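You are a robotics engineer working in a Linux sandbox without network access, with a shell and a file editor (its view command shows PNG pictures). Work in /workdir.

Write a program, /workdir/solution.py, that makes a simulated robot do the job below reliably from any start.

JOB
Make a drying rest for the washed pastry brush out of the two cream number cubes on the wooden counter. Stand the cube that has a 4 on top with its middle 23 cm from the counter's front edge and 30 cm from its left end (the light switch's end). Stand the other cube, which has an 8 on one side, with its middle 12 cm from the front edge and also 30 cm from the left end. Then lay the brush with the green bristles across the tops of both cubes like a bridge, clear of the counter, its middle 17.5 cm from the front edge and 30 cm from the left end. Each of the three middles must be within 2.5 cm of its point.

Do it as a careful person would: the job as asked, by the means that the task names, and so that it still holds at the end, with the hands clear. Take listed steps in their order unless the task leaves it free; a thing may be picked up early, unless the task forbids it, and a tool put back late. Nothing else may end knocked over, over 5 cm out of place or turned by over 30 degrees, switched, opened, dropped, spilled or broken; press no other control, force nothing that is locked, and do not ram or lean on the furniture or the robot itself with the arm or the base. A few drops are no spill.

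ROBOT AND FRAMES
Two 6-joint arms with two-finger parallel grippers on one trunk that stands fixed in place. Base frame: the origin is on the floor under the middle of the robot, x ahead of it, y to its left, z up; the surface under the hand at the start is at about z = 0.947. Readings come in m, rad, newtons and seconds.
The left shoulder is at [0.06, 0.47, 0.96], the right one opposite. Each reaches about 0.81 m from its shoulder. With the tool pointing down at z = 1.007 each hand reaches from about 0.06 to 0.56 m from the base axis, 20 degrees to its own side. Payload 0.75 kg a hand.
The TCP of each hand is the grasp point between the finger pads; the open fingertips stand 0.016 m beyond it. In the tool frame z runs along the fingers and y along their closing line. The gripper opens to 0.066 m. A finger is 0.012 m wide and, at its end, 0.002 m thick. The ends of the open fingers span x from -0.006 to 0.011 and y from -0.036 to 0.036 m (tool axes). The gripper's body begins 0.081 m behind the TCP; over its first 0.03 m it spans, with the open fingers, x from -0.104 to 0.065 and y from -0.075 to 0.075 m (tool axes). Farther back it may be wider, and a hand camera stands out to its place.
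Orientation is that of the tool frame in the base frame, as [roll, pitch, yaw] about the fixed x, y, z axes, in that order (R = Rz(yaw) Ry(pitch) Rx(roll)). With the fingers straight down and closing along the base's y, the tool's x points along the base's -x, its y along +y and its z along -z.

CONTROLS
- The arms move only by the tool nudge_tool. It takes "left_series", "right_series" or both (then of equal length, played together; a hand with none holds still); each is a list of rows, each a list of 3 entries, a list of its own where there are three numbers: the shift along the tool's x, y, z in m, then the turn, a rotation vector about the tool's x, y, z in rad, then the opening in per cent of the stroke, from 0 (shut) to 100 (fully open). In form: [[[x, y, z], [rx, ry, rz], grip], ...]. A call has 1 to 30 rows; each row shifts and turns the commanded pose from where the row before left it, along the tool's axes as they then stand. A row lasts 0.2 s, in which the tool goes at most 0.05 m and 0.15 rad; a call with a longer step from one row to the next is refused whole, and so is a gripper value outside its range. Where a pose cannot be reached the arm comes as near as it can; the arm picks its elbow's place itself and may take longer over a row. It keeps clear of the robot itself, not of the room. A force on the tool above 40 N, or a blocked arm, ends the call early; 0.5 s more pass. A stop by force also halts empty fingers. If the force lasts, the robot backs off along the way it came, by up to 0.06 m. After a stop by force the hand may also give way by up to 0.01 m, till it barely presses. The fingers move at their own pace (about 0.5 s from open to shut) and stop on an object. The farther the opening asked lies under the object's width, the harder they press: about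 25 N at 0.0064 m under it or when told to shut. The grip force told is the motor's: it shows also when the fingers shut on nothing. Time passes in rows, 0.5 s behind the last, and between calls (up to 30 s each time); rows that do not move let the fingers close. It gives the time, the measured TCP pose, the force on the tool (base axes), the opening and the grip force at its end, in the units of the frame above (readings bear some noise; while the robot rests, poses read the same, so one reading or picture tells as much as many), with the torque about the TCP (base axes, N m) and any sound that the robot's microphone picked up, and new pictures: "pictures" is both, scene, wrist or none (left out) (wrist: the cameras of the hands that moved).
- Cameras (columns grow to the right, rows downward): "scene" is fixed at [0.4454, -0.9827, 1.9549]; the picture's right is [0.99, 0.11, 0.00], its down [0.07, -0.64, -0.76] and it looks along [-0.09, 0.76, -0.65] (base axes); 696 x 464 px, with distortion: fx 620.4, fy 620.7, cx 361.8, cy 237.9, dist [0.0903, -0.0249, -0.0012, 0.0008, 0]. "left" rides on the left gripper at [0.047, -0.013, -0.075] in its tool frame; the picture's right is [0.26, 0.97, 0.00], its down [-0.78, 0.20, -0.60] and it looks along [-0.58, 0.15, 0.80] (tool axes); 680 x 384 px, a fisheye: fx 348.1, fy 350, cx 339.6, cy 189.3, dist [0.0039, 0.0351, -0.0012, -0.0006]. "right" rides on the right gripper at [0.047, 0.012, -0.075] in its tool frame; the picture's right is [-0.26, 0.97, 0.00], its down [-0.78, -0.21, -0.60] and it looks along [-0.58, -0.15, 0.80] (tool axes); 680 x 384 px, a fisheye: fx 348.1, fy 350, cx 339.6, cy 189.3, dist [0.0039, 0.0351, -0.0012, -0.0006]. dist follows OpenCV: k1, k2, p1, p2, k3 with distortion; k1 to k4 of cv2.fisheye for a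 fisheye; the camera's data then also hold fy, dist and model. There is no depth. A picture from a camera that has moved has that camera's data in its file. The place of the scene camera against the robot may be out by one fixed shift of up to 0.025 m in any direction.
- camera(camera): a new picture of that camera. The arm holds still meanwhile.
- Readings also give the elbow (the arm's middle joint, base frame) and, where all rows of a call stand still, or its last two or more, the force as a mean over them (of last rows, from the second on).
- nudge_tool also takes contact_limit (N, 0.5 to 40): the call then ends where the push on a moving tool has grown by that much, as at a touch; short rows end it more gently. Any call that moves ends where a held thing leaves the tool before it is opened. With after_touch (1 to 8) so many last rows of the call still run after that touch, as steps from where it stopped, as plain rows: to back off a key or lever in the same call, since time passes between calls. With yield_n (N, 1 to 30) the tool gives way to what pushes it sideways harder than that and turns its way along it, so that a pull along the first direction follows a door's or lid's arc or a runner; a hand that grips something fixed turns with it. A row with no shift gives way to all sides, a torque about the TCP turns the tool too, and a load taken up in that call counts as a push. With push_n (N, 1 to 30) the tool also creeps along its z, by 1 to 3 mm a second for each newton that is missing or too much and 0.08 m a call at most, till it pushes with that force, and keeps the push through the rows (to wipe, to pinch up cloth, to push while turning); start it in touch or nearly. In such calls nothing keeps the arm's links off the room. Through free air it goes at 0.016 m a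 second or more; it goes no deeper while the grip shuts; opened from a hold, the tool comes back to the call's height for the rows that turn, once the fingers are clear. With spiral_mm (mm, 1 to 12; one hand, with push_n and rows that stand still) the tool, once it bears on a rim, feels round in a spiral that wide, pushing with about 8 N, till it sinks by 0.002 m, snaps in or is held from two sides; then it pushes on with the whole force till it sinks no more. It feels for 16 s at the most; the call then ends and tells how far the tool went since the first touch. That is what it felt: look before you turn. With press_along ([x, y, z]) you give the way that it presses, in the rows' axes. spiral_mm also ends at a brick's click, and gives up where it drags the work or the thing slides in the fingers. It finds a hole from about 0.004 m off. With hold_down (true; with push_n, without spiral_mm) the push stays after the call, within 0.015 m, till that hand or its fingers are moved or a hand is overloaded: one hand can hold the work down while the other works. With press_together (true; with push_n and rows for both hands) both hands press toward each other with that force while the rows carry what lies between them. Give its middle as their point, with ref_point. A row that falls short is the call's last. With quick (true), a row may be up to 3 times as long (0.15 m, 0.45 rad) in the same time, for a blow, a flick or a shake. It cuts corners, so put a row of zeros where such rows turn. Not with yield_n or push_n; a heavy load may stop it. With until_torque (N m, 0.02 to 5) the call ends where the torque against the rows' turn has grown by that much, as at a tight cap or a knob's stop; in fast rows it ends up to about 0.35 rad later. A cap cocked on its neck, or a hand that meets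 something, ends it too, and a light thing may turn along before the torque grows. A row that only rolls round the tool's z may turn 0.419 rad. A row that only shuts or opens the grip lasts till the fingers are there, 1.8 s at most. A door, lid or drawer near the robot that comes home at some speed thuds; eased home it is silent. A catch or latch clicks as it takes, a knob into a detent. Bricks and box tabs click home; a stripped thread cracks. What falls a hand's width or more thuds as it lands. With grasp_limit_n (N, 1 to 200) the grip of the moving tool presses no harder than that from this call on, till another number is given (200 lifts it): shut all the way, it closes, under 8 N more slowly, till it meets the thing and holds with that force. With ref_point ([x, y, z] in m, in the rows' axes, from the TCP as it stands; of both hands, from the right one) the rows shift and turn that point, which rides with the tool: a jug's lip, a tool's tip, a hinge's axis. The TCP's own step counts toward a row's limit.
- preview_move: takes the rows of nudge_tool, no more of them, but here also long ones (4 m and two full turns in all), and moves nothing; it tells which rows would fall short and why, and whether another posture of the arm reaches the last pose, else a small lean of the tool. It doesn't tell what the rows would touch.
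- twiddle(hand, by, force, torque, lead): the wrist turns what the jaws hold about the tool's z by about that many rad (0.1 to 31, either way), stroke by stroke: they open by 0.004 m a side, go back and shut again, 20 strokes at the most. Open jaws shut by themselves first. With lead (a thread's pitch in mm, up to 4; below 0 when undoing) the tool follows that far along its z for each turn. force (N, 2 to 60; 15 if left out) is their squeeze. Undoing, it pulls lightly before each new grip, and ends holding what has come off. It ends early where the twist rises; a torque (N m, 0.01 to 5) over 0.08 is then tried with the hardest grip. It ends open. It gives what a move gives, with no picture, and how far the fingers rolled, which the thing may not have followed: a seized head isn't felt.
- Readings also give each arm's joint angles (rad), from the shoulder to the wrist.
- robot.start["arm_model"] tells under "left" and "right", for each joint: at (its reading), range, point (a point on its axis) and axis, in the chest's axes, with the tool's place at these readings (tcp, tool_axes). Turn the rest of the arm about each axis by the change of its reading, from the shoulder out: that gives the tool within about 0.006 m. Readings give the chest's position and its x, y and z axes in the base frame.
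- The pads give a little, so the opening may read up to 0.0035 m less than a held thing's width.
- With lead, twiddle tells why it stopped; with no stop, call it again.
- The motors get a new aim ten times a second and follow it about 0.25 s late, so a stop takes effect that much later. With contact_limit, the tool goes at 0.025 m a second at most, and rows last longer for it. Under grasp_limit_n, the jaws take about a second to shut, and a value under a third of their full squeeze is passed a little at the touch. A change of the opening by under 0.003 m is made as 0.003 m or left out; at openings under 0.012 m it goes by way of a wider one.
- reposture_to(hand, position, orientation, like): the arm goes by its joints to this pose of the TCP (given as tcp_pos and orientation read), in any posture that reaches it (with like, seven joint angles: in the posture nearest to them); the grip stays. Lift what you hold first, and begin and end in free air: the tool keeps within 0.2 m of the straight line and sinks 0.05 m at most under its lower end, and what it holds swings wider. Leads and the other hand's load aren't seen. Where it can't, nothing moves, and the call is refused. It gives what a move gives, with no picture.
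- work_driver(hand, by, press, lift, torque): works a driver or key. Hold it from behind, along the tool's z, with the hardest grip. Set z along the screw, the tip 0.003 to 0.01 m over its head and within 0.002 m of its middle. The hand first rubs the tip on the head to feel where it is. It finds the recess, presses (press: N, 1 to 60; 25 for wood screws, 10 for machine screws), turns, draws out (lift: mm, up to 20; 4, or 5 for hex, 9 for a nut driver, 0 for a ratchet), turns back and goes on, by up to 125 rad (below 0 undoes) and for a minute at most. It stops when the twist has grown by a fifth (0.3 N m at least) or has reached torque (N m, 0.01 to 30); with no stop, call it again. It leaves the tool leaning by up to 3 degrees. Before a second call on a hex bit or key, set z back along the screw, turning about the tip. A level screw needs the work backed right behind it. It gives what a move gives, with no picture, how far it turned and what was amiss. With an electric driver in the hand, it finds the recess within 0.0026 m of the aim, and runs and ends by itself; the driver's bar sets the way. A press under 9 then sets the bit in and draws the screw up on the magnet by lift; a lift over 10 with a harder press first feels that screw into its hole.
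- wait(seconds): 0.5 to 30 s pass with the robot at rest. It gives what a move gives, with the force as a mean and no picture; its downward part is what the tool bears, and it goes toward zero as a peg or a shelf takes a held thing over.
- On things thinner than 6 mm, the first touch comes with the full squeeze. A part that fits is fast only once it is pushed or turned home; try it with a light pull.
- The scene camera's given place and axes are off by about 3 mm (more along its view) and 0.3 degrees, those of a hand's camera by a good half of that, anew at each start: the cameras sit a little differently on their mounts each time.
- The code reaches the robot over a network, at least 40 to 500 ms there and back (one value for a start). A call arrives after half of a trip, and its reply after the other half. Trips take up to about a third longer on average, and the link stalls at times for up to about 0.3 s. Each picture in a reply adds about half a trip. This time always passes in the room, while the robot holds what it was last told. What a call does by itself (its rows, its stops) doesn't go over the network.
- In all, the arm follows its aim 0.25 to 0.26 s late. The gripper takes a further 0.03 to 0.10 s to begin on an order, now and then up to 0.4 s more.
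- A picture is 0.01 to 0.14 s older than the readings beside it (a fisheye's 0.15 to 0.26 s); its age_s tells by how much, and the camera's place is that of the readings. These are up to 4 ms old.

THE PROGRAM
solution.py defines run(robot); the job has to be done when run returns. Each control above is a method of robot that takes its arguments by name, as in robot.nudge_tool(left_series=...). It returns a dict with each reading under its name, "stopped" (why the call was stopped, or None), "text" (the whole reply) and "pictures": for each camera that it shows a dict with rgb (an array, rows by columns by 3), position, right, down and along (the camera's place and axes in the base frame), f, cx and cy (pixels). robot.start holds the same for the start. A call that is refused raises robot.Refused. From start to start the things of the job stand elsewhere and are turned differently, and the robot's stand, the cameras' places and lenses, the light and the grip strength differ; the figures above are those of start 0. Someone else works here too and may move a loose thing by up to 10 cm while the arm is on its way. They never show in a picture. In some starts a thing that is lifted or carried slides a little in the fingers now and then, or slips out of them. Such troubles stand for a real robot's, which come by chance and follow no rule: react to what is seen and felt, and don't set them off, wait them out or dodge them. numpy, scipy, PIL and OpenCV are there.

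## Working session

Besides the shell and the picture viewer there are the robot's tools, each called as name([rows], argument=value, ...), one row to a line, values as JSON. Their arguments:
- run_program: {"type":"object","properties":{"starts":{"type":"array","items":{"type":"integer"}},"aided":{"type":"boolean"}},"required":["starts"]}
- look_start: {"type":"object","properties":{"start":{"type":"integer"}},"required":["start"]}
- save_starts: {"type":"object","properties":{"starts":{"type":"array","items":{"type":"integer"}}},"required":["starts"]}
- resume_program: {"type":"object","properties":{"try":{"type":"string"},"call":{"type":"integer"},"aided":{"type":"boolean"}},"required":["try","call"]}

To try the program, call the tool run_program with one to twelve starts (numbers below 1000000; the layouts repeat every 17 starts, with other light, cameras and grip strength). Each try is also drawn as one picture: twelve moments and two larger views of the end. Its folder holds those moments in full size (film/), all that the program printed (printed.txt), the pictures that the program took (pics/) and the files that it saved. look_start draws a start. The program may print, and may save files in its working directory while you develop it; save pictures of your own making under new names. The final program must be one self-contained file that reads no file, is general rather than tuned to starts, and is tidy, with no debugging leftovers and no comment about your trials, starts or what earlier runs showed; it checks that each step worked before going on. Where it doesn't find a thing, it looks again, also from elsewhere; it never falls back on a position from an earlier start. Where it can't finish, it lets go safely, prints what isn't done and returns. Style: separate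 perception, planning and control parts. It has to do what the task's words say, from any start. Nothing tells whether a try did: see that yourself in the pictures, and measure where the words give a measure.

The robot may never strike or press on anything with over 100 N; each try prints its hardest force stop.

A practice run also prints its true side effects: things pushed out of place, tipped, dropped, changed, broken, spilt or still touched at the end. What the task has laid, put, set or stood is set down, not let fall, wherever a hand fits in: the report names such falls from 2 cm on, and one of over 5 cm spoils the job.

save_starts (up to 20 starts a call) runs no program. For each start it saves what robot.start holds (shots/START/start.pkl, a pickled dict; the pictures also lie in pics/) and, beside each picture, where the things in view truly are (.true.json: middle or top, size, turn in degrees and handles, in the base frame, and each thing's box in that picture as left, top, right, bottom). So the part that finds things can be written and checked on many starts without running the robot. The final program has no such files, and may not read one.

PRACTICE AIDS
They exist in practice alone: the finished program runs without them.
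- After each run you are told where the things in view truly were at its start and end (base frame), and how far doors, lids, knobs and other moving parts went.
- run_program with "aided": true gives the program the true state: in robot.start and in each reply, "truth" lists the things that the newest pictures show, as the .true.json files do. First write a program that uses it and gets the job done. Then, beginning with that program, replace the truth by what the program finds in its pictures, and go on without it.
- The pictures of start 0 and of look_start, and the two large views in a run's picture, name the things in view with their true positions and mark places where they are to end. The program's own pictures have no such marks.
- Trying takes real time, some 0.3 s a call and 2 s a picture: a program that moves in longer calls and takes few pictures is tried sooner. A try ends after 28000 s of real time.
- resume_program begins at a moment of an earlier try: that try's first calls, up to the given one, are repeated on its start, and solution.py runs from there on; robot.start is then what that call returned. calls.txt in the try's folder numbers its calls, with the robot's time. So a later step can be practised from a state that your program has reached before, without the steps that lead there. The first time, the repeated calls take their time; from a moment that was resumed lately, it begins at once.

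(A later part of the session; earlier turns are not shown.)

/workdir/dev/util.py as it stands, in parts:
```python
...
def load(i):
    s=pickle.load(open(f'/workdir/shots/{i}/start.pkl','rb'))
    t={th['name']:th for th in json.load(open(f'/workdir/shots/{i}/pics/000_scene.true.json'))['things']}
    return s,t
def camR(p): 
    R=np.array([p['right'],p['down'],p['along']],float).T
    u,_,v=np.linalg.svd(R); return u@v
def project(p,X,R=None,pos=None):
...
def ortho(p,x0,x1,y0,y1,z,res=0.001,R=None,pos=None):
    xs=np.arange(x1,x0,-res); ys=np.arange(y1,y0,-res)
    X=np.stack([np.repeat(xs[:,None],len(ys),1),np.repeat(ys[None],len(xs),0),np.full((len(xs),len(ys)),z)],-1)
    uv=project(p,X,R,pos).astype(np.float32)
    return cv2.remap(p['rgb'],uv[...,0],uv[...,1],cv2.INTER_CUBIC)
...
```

View /workdir/dev/o.png

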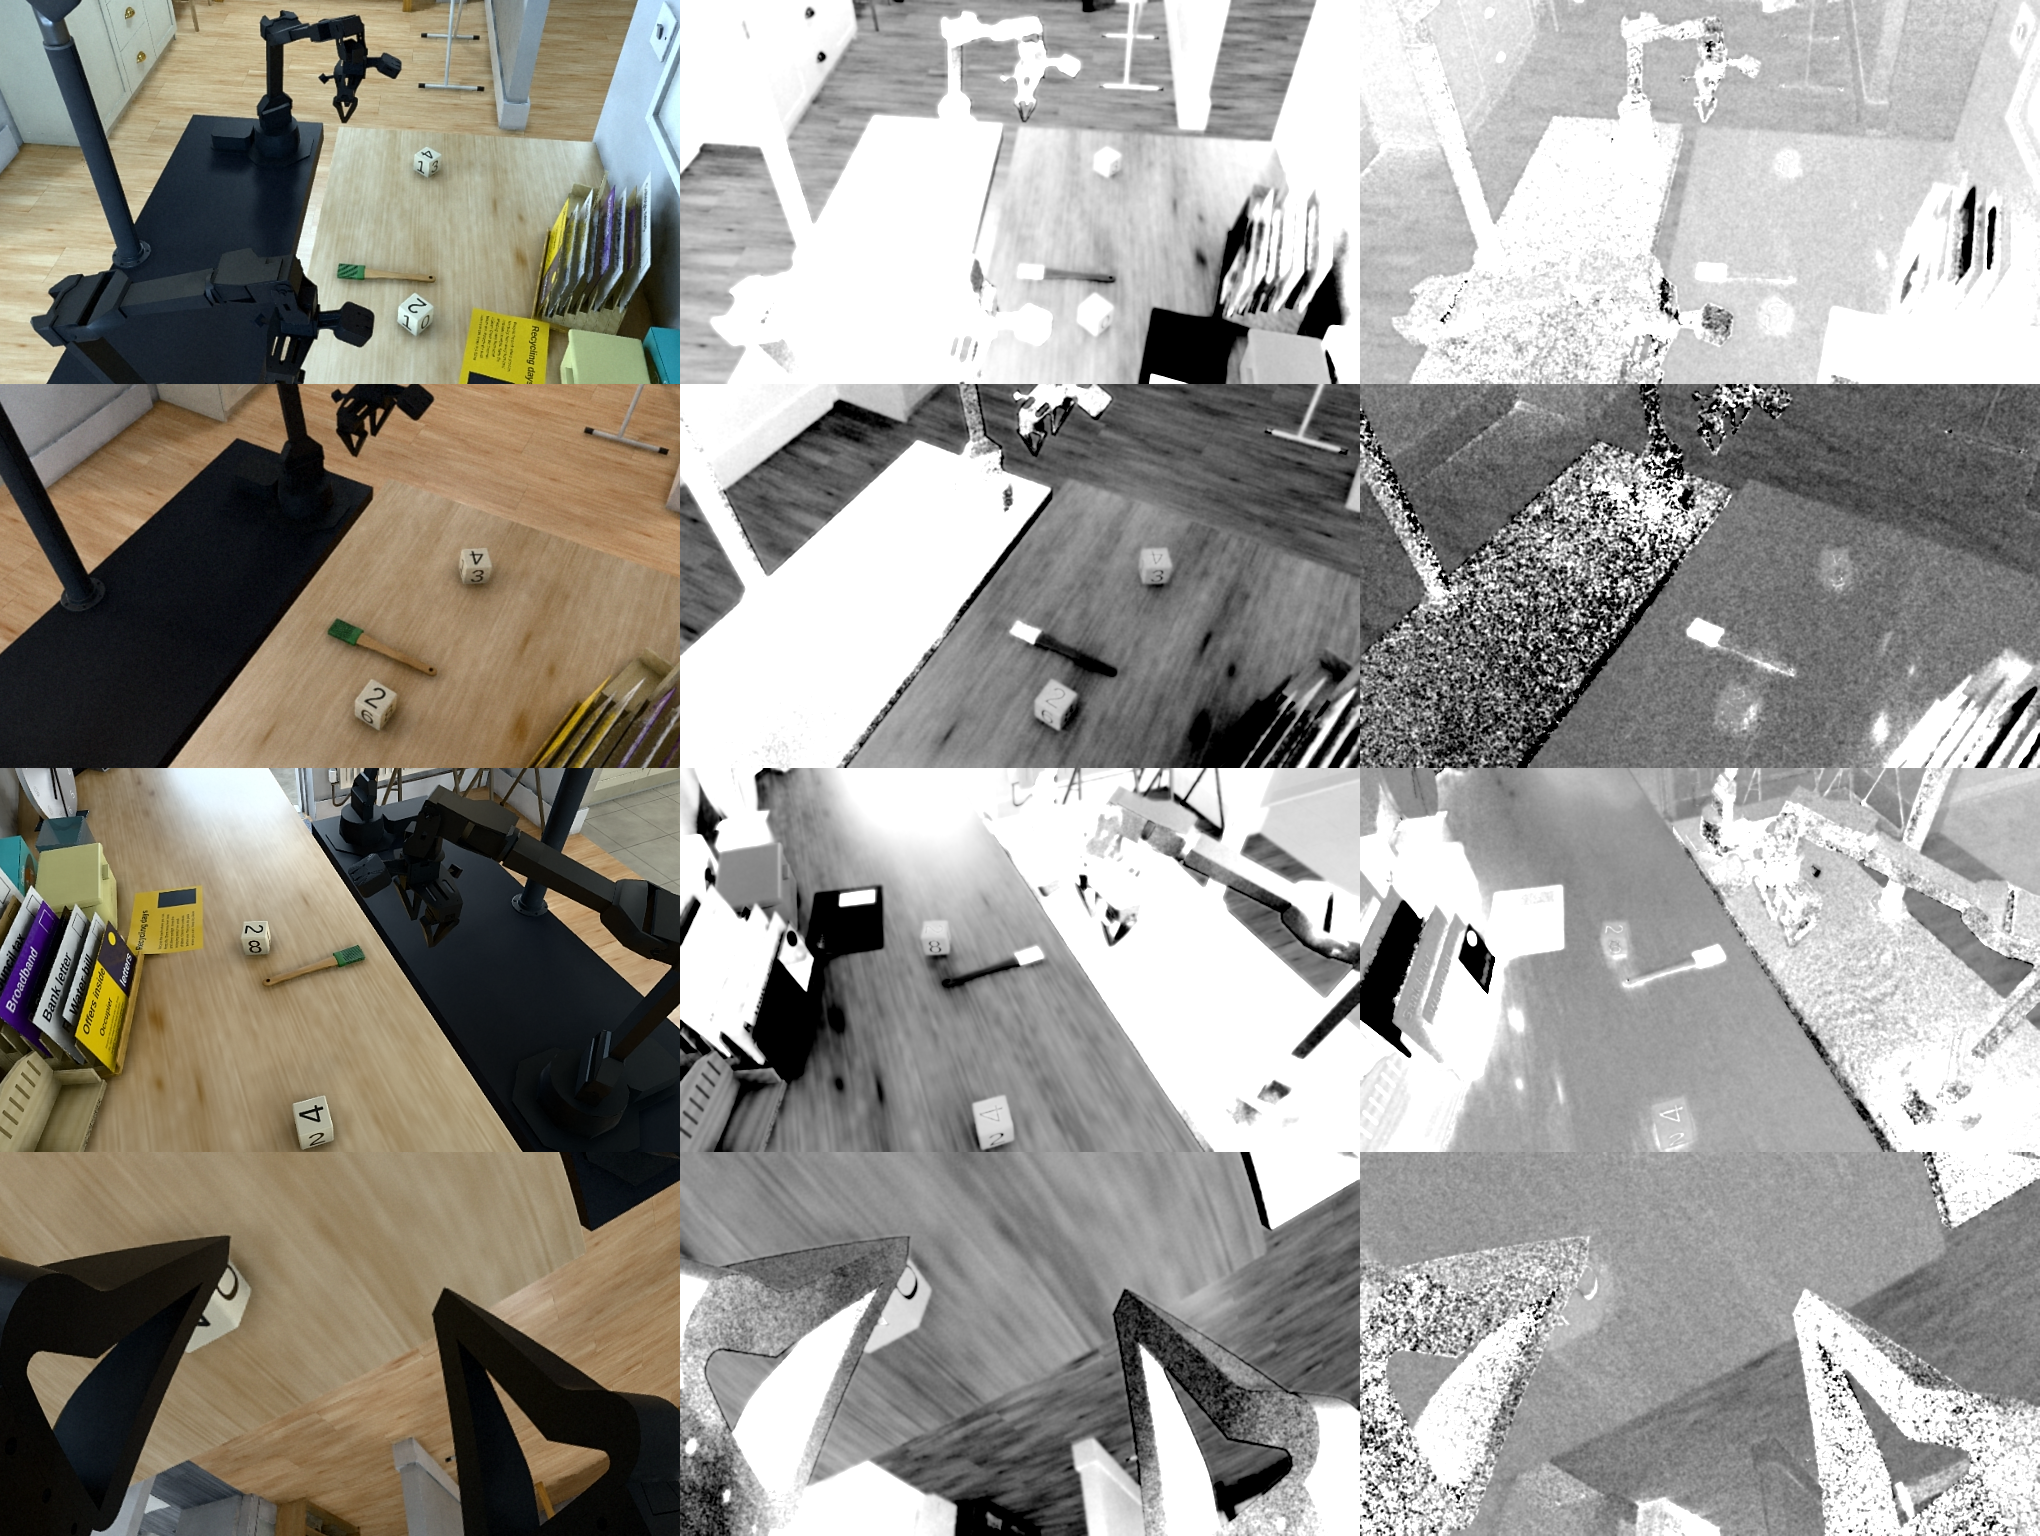

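```bash
cd /workdir; cat > dev/err.py <<'EOF'
import sys; sys.path.insert(0,'dev')
from util import *
from scipy.optimize import least_squares
from scipy.ndimage import map_coordinates
def feats(p):
    f=np.log(cv2.GaussianBlur(p['rgb'].astype(np.float32),(0,0),0.7)+4)
    a=f[...,2]-f[...,0]; b=f[...,1]-(0.62*f[...,0]+0.38*f[...,2]); lum=p['rgb'].max(2)
    dark=cv2.morphologyEx(np.uint8(lum<60),cv2.MORPH_OPEN,np.ones((13,13)))
    dark=cv2.dilate(dark,np.ones((9,9)))
    return a,cv2.GaussianBlur(b,(0,0),1.0),dark.astype(np.float32)
def samp(im,uv,cval=np.nan): return map_coordinates(im,[uv[...,1],uv[...,0]],order=1,cval=cval)
def sil(c,yaw,pos):
    R=Rot.from_euler('z',yaw).as_matrix(); e=(pos-c)@R; P=[];D=[]
    for ax in range(3):
        i,j=[k for k in range(3) if k!=ax]
        for si in(-1,1):
            for sj in(-1,1):
                if (si*e[i]>.025)!=(sj*e[j]>.025):
                    for t in np.linspace(-.019,.019,9):
                        q=np.zeros(3); q[ax]=t;q[i]=si*.0245;q[j]=sj*.0245; P.append(R@q+c); D.append(R[:,ax])
    return np.array(P),np.array(D)
def fit(p,T,corner,Rz,x0):
    a,b,dark=feats(p); R0=camR(p); p0=np.array(p['position']); x=x0.copy()
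    pose=lambda x:(R0@Rot.from_rotvec(x[:3]).as_matrix(),p0+x[3:])
    for L in (25,16,10,6,4,3):
        R,pos=pose(x); PP=[];NN=[];QQ=[];KK=[]
        sets=[]
        for n in ['left date cube','right date cube']:
            c=np.array(T[n]['centre']); P,D=sil(c,np.radians(T[n]['yaw']),pos); sets.append((P,D,P-c,a,0.02,0))
        t=np.arange(.02,.6,.01)[:,None]
        sets.append((corner+t*Rz[:,0],Rz[:,0]+0*t,Rz[:,1]+0*t,b,.002,1))
        if (pos-corner)@Rz[:,0]>0.0: sets.append((corner-t*Rz[:,1],Rz[:,1]+0*t,-Rz[:,0]+0*t,b,.002,2))
        for P,D,O,f,th,k in sets:
            uv=project(p,P,R,pos); d=project(p,P+D*.001,R,pos)-uv; d/=np.linalg.norm(d,axis=1)[:,None]; n=d[:,::-1]*[1,-1]
            ref=project(p,P-O,R,pos) if k==0 else project(p,P-O*.01,R,pos)
            n*=np.sign(((uv-ref)*n).sum(1))[:,None]
            s=np.arange(-L-3,L+3.1,.5); G=uv[:,None,None]+s[None,:,None,None]*n[:,None,None]+np.arange(-2,3)[None,None,:,None]*d[:,None,None]*(1 if k==0 else 2)
            pr=samp(f,G).mean(2); dk=samp(dark,G,1).max((1,2))
            w=4 if k==0 else 6
            cs=np.cumsum(np.nan_to_num(pr),1); g=(2*cs[:,w:-w]-cs[:,:-2*w]-cs[:,2*w:])/w
            i=g.argmax(1); ok=(dk<.1)&(g.max(1)>(0.06 if k==0 else .01))&(np.linalg.norm(P-pos,axis=1)<.5)
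            off=s[w:-w][i]+.25
            PP.append(P[ok]);NN.append(n[ok]);QQ.append((uv+off[:,None]*n)[ok]);KK.append(np.full(ok.sum(),k))
        PP,NN,QQ,KK=map(np.concatenate,(PP,NN,QQ,KK))
        if len(PP)<20: return None
        def res(x): return np.r_[((project(p,PP,*pose(x))-QQ)*NN).sum(1),x[:3]/.1,x[3:]/.012]
        o=least_squares(res,x,loss='cauchy',f_scale=max(.7,L/5),x_scale=.01); x=o.x
    cov=np.linalg.inv(o.jac.T@o.jac)
    return x,pose(x),np.median(abs(o.fun)),np.bincount(KK,minlength=3),np.sqrt(np.diag(cov))*.7
if __name__=='__main__':
  out=[]
  for d in sys.argv[1:]:
    LOG=pickle.load(open(d+'/log.pkl','rb')); T={t['name']:t for t in LOG[0][2]['truth']}
    c=T['fridge counter']; Rz=Rot.from_euler('z',c['yaw']+180,degrees=True).as_matrix(); corner=np.array(c['top'])+Rz@[-.27,.83,0]
    x0={'left':np.zeros(6),'right':np.zeros(6)}; print(d)
    for tag,side,rep in LOG[:-1]:
        p=rep['pictures'][side]; r=fit(p,T,corner,Rz,x0[side])
        if r is None: continue
        x,(R,pos),e,n,sd=r
        if e<.6 and n[0]>25 and sd[3:].max()<.004:
            x0[side]=x*[1,1,1,0,0,0]
            Rt=Rot.from_euler('xyz',rep[side+'_orientation']).as_matrix(); tp=np.array(rep[side+'_tcp_pos'])
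            E=R@camR(p).T; ttrue=pos+E@(tp-p['position']); rv=Rot.from_matrix(E).as_rotvec()
            print('%-8s'%tag,side[0],'rot base',np.degrees(rv).round(1),'tool',np.degrees(Rt.T@rv).round(1),'tcp',((ttrue-tp)*1e3).round(1),'e%.2f'%e,n,'sd',np.degrees(sd[:3]).max().round(1),(sd[3:].max()*1e3).round(1))
            out.append((d,tag,side,rep[side+'_joint angles'],rv,ttrue-tp,sd))
  pickle.dump(out,open('dev/err.pkl','wb'))
EOF
python3 dev/err.py runs/005_start10 runs/005_start0 runs/005_start6
```

```text
runs/005_start10
start    l rot base [ 2.1 -1.8 -5.6] tool [-2.1 -1.9  5.6] tcp [ 0.6  6.1 -4.4] e0.26 [51 13  0] sd 0.4 3.3
corner0  l rot base [ 1.6  0.3 -5.2] tool [-1.6  0.3  5.1] tcp [ 5.   4.3 -2.9] e0.24 [54 28  0] sd 0.7 2.7
lcube0   l rot base [ 1.6 -0.1 -5.4] tool [-1.7  0.2  5.4] tcp [ 3.2  3.1 -3.3] e0.25 [54 13  0] sd 0.7 2.4
lcube1   l rot base [ 1.4 -0.1 -5.7] tool [-1.5  0.2  5.7] tcp [ 2.1  3.4 -1.6] e0.22 [54 13  0] sd 0.5 1.7
lcube2   l rot base [ 1.3 -0.  -5.6] tool [-1.3  0.2  5.5] tcp [1.4 2.7 0.8] e0.28 [54  9  0] sd 0.5 1.4
lcube3   l rot base [ 1.2 -0.5 -5.5] tool [-1.3 -0.3  5.5] tcp [0.4 2.  1.9] e0.36 [54  7  0] sd 0.3 0.9
lcube4   l rot base [ 4.3 -1.4 -5.1] tool [-1.6 -0.8  6.6] tcp [-0.6  1.1 -2.7] e0.30 [54  4  0] sd 0.6 1.7
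lcube5   l rot base [ 3.7 -0.2 -5.6] tool [-0.7  0.4  6.6] tcp [ 0.5  1.4 -0.7] e0.29 [54  4  0] sd 0.4 0.9
lcube6   l rot base [ 4.9 -1.5 -4.7] tool [-0.3 -0.9  6.9] tcp [-0.8  0.7 -2.7] e0.23 [54  2  0] sd 0.6 1.9
lcube7   l rot base [ 3.3 -1.4 -5.4] tool [-1.8 -0.7  6.2] tcp [ 1.   3.4 -6.2] e0.25 [54 10  0] sd 0.9 3.0
rcube0   r rot base [-0.9  0.1 -4.6] tool [0.5 0.7 4.6] tcp [-1.8 -0.8  1.2] e0.24 [54  0  0] sd 0.9 3.7
rcube4   r rot base [ 2.3  1.9 -3.6] tool [-0.7 -1.5  4.4] tcp [-1.1 -5.5 -3.4] e0.26 [53  0  0] sd 1.1 3.2
rcube5   r rot base [ 0.9  2.6 -3.7] tool [-0.7  0.1  4.6] tcp [-0.2 -4.7 -0.2] e0.27 [53  0  0] sd 0.9 2.0
rcube6   r rot base [ 1.4  2.9 -2.6] tool [-0.5 -0.3  4.1] tcp [-1.3 -4.6 -1.3] e0.24 [46  0  0] sd 0.8 2.4
rcube7   r rot base [ 0.6  0.9 -4.5] tool [0.3 0.2 4.6] tcp [-3.  -2.6 -1.3] e0.25 [54  0  0] sd 0.9 3.6
brush0   l rot base [ 2.5 -0.8 -5. ] tool [-2.3  1.3  5. ] tcp [ 5.3 -0.7  1. ] e0.21 [98  0  5] sd 0.4 1.9
brush1   l rot base [ 2.2 -0.8 -5.4] tool [-2.1  1.1  5.4] tcp [5.  1.3 0.6] e0.25 [62  0  3] sd 0.3 1.8
brush2   l rot base [ 1.9 -1.5 -5.1] tool [-1.9 -1.5  5.1] tcp [ 1.8  2.2 -0.9] e0.24 [42  0 13] sd 0.7 3.1
runs/005_start0
start    l rot base [-2.3  0.8  1.4] tool [ 2.3  0.8 -1.4] tcp [-3.9  6.5  2.2] e0.23 [54 12 13] sd 0.7 3.8
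corner0  l rot base [-3.1 -0.   1.3] tool [ 3.1 -0.  -1.2] tcp [-4.   6.8 -0.8] e0.26 [54 30  0] sd 0.7 3.1
corner1  l rot base [-1.5  0.4  1.8] tool [ 1.5  0.4 -1.8] tcp [-5.   2.1 -0.2] e0.22 [57 13  6] sd 0.3 1.5
corner2  l rot base [-2.8  0.6  1.7] tool [ 1.6  2.5 -1.6] tcp [-3.3  3.   1.7] e0.26 [35 26  0] sd 0.8 2.8
lcube0   l rot base [-3.1 -1.8  1.6] tool [ 2.1 -3.  -1.5] tcp [-5.   5.5 -6.1] e0.31 [54 12  0] sd 0.7 2.6
lcube1   l rot base [-3.2 -0.7  1.7] tool [ 2.1 -2.5 -1.7] tcp [-0.9  4.1 -2.5] e0.27 [54 14  0] sd 0.6 1.7
lcube2   l rot base [-3.1 -0.1  1.6] tool [ 2.3 -2.1 -1.5] tcp [-0.9  4.2  0.1] e0.29 [54 14  0] sd 0.4 1.0
lcube3   l rot base [-3.1  0.2  1.7] tool [ 2.6 -1.8 -1.7] tcp [-1.1  4.3  1.9] e0.28 [54 15  0] sd 0.3 0.7
lcube4   l rot base [-4.3 -1.   1.7] tool [ 1.6 -3.5 -2.7] tcp [-1.   6.5 -1.9] e0.21 [54  9  0] sd 0.4 1.0
lcube5   l rot base [-3.7 -0.2  1.6] tool [ 1.7 -2.5 -2.7] tcp [-0.2  5.6  0.6] e0.24 [53  7  0] sd 0.6 1.4
lcube6   l rot base [-4.1 -0.3  2. ] tool [ 0.7 -2.8 -3.5] tcp [ 1.   7.1 -0.7] e0.28 [49  7  0] sd 0.6 1.7
lcube7   l rot base [-4.1 -1.9  1.2] tool [ 2.4 -3.4 -2. ] tcp [-5.1  7.5 -8. ] e0.28 [54 15  0] sd 0.7 2.5
rcube0   r rot base [-0.1 -0.2 -1.9] tool [ 0.2 -0.1  1.9] tcp [-2.   2.9  2.3] e0.18 [54  0  1] sd 1.0 3.8
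rcube1   r rot base [-1.4  2.  -1.5] tool [-0.7  2.3  1.5] tcp [3.2 4.4 4.8] e0.29 [54  0  0] sd 1.0 3.2
rcube2   r rot base [-0.4  0.7 -1.8] tool [-0.3  0.8  1.8] tcp [-0.3  1.6  3. ] e0.25 [54  0  0] sd 0.6 1.6
rcube3   r rot base [ 1.6  0.4 -2.1] tool [-1.3 -1.   2.1] tcp [-1.5 -1.3  2.4] e0.40 [54  0  0] sd 0.7 1.4
rcube4   r rot base [ 2.9 -0.6 -1.4] tool [-0.6 -2.6  1.9] tcp [-2.4 -2.9 -1.6] e0.25 [54  0  0] sd 0.9 2.8
rcube5   r rot base [ 2.   0.1 -1.5] tool [-0.5 -1.5  1.9] tcp [-2.4 -2.1  0.8] e0.33 [54  0  0] sd 0.9 2.1
rcube6   r rot base [ 2.2  0.4 -1.1] tool [-0.5 -1.5  1.9] tcp [-1.4 -2.6  0.1] e0.22 [54  0  0] sd 0.6 2.0
runs/005_start6
corner0  l rot base [-2.1  2.9  2.1] tool [ 2.2  3.  -2. ] tcp [ 2.8  4.3 -8.2] e0.26 [54 30  0] sd 0.6 2.4
corner1  l rot base [-1.2  3.5  2.5] tool [ 1.2  3.6 -2.4] tcp [ 2.1  6.5 -4.2] e0.23 [54 13 10] sd 0.6 2.9
lcube0   l rot base [-2.   2.5  2.4] tool [ 2.6  1.9 -2.3] tcp [ 1.5  3.7 -8. ] e0.26 [54 13  0] sd 0.5 2.1
lcube1   l rot base [-2.3  3.2  2.3] tool [ 3.3  2.2 -2.2] tcp [ 2.6  4.1 -6.3] e0.29 [54 12  0] sd 0.4 1.3
lcube2   l rot base [-2.6  3.   2. ] tool [ 3.5  1.9 -1.9] tcp [ 1.   5.  -4.9] e0.32 [54  9  0] sd 0.4 1.0
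lcube4   l rot base [-3.5  2.4  2.1] tool [ 2.7  0.9 -3.7] tcp [ 4.3  3.8 -9.4] e0.25 [54  7  0] sd 0.6 1.6
lcube5   l rot base [-3.4  2.9  2.4] tool [ 2.7  1.5 -4.1] tcp [ 4.5  3.9 -8. ] e0.26 [54  2  0] sd 0.7 1.6
lcube6   l rot base [-3.7  2.5  2.6] tool [ 1.3  1.  -4.9] tcp [ 7.1  2.7 -9.2] e0.27 [54  0  0] sd 0.7 2.0
lcube7   l rot base [-2.6  2.3  2.6] tool [ 2.2  1.6 -3.3] tcp [  1.9   3.  -10.9] e0.26 [54  9  0] sd 0.5 1.9
rcube0   r rot base [-3.5 -2.4  1. ] tool [ 4.2  0.  -1. ] tcp [ 3.   0.2 -1.8] e0.24 [54  0  4] sd 0.8 2.7
rcube4   r rot base [-2.1 -2.   1.8] tool [ 1.3  1.6 -2.7] tcp [-1.5 -0.4 -8.6] e0.25 [53  0  0] sd 1.0 3.1
rcube5   r rot base [-3.5 -1.5  2.4] tool [ 0.8  3.  -3.2] tcp [-0.3  2.5 -5.8] e0.26 [53  0  0] sd 0.9 1.9
rcube6   r rot base [-6.5 -0.9  3.2] tool [-0.5  6.2 -3.8] tcp [-4.   3.3 -3.4] e0.24 [37  0  0] sd 1.2 3.6
```

```bash
cd /workdir; cat > dev/v5.py <<'EOF'
import sys; sys.path.insert(0,'dev')
from util import *
import err
out=pickle.load(open('dev/err.pkl','rb'))
def jac(m,q):
    R=np.eye(3);t=np.zeros(3);A=[];P=[]
    for a,p,at,qq in zip(m['axis'],m['point'],m['at'],q):
        a=np.array(a,float);p=np.array(p)
        if not a.any(): continue
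        A.append(R@a);P.append(R@p+t)
        Rj=Rot.from_rotvec(a/np.linalg.norm(a)*(qq-at)).as_matrix(); t=t+R@(p-Rj@p); R=R@Rj
    tcp=R@m['tcp']+t; A=np.array(A);P=np.array(P)
    return np.vstack([A.T,np.cross(A,tcp-P).T]),R@np.array(m['tool_axes']).T,tcp
for d in sorted({o[0] for o in out}):
    LOG=pickle.load(open(d+'/log.pkl','rb')); M=LOG[0][2]['arm_model']
    for side in ('left','right'):
      for extra in (0,1):
        A=[];y=[];W=[]
        for o in out:
            if o[0]==d and o[2]==side and o[6][3:].max()<.003:
                J,Rt,_=jac(M[side],o[3]); Z=np.zeros((3,3))
                A.append(np.hstack([J,np.block([[Rt,Z],[Z,Rt]])*extra])); y.append(np.r_[o[4],o[5]]); W.append(1/np.r_[[.008]*3,[.002]*3])
        A=np.vstack(A);y=np.concatenate(y);W=np.concatenate(W)
        x=np.linalg.lstsq(np.vstack([A*W[:,None],np.diag(1/np.r_[[.05]*9,[.01]*3])]),np.r_[y*W,np.zeros(12)],rcond=None)[0]
        r=(y-A@x).reshape(-1,6)
        print(d,side,len(r),'dq',np.degrees(x[:9]).round(1),(x[9:]*1e3).round(1),'rms',np.degrees(r[:,:3].std(0)).round(2),(r[:,3:].std(0)*1e3).round(1))
LOG=pickle.load(open('runs/005_start0/log.pkl','rb'))
for tag,side,rep in LOG:
    if 'truth' in rep:
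        b=[t['centre'] for t in rep['truth'] if t['name']=='pastry brush']; print(tag,b[0][:2] if b else '',end='; ')
LOG=pickle.load(open('runs/005_start10/log.pkl','rb')); T={t['name']:t for t in LOG[0][2]['truth']}
tiles=[]
for tag,side,rep in LOG:
    if tag in('brush0','brush1','corner7','corner8','brush4'):
        p=rep['pictures'][side]; Rt=Rot.from_euler('xyz',rep[side+'_orientation']).as_matrix(); tp=np.array(rep[side+'_tcp_pos'])
        E=Rot.from_rotvec(np.radians([2.1,-.8,-5.3])).as_matrix(); R=E@camR(p); pos=tp+[.004,.001,0]+E@(p['position']-tp)
        c=T['pastry brush']['centre']
        im=ortho(p,c[0]-.12,c[0]+.12,c[1]-.035,c[1]+.035,.956,.0002,R,pos); im=np.ascontiguousarray(np.rot90(im,-1)[::2,:][:, :]); 
        im=cv2.resize(im,(1200,350))
        for k in range(0,1200,50): cv2.line(im,(k,0),(k,12 if k%100 else 25),(255,0,0),1)
        for k in range(25,350,50): cv2.line(im,(0,k),(15,k),(255,0,0),1)
        tiles.append(im)
ims=[cv2.resize(np.uint8(255*(rep['pictures'][side]['rgb']/255)**.5),None,fx=1.14,fy=1.14) for tag,side,rep in LOG if tag in('brush3','brush5','shut','lcube3')]
right=np.vstack(ims); left=np.vstack(tiles); h=min(len(left),len(right))
cv2.imwrite('dev/o.png',np.hstack([left[:h],right[:h]])[...,::-1])
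EOF
python3 dev/v5.py
```

```text
runs/005_start0 left 10 dq [-1.5 -1.8  2.7  2.6 -2.3  0.3  0.   0.   0. ] [0. 0. 0.] rms [0.8  0.76 0.73] [2.2 2.4 2. ]
runs/005_start0 left 10 dq [-1.1 -1.2  1.3  2.4 -0.8  0.3  0.3 -1.2 -0.3] [1.9 3.  2.9] rms [0.58 0.75 0.39] [1.4 1.9 2.2]
runs/005_start0 right 5 dq [-0.5 -0.8  0.9  1.2 -0.6  1.1  0.   0.   0. ] [0. 0. 0.] rms [1.02 0.51 0.53] [0.8 1.3 1.6]
runs/005_start0 right 5 dq [-0.2  0.7 -0.4  0.5  0.6  0.7  0.1 -1.7  0.7] [ 1.4  0.9 -5.2] rms [0.91 0.65 0.19] [0.6 1.1 1.4]
runs/005_start10 left 11 dq [ 0.4  0.2  0.  -1.7 -0.1 -5.2  0.   0.   0. ] [0. 0. 0.] rms [0.55 0.53 0.18] [1.5 0.9 2.5]
runs/005_start10 left 11 dq [ 0.4 -0.5  1.3 -1.8 -1.1 -2.6  0.   0.5  2.6] [-2.7 -0.1 -1.6] rms [0.52 0.54 0.17] [1.1 0.7 2.3]
runs/005_start10 right 2 dq [-0.6 -0.5  0.8  0.9  0.3  3.2  0.   0.   0. ] [0. 0. 0.] rms [0.06 0.19 0.36] [0.5 0.1 0.5]
runs/005_start10 right 2 dq [-0.6 -0.2  0.4  0.1  0.4  1.9 -0.5 -0.5  1.9] [-0.1  2.6 -0.4] rms [0.06 0.24 0.15] [0.1 0.2 0.4]
runs/005_start6 left 9 dq [-1.7  1.7 -1.1  2.9  1.6  1.   0.   0.   0. ] [0. 0. 0.] rms [0.3  0.36 0.36] [0.9 3.  2.5]
runs/005_start6 left 9 dq [-1.2  0.8 -0.4  2.6  2.3  0.8  0.3 -0.7 -0.8] [-6.1  3.5  4. ] rms [0.19 0.43 0.27] [0.8 0.9 2.4]
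runs/005_start6 right 2 dq [ 1.6  0.7 -0.9 -3.9  0.3 -0.4  0.   0.   0. ] [0. 0. 0.] rms [0.25 0.25 0.21] [0.3 0.  0.9]
runs/005_start6 right 2 dq [ 1.5  0.8 -1.1 -4.   0.9 -0.2  0.2 -0.5 -0.2] [-1.2  0.1  0.7] rms [0.06 0.15 0.15] [0.6 0.5 0.8]
start [0.417, -0.102]; corner0 [0.417, -0.102]; corner1 [0.417, -0.102]; corner2 [0.417, -0.102]; corner3 [0.417, -0.102]; corner4 [0.417, -0.102]; corner5 [0.417, -0.102]; corner8 [0.417, -0.102]; lcube0 [0.417, -0.102]; lcube1 [0.417, -0.102]; lcube2 [0.417, -0.102]; lcube3 [0.417, -0.102]; lcube4 [0.417, -0.102]; lcube5 [0.417, -0.102]; lcube6 [0.417, -0.102]; lcube7 [0.417, -0.102]; rcube0 [0.417, -0.102]; rcube1 [0.417, -0.102]; rcube2 [0.417, -0.102]; rcube3 [0.417, -0.102]; rcube4 [0.417, -0.102]; rcube5 [0.417, -0.102]; rcube6 [0.417, -0.102]; rcube7 [0.417, -0.102]; brush0 [0.417, -0.102]; brush1 [0.417, -0.102]; brush2 [0.417, -0.102]; brush3 [0.417, -0.102]; brush4 [0.417, -0.102]; brush5 [0.512, -0.084]; brush6 [0.512, -0.084]; brush7 [0.512, -0.084]; touch0 [0.512, -0.084]; touch1 [0.512, -0.084]; shut [0.512, -0.084]; end [0.512, -0.084]; 
```

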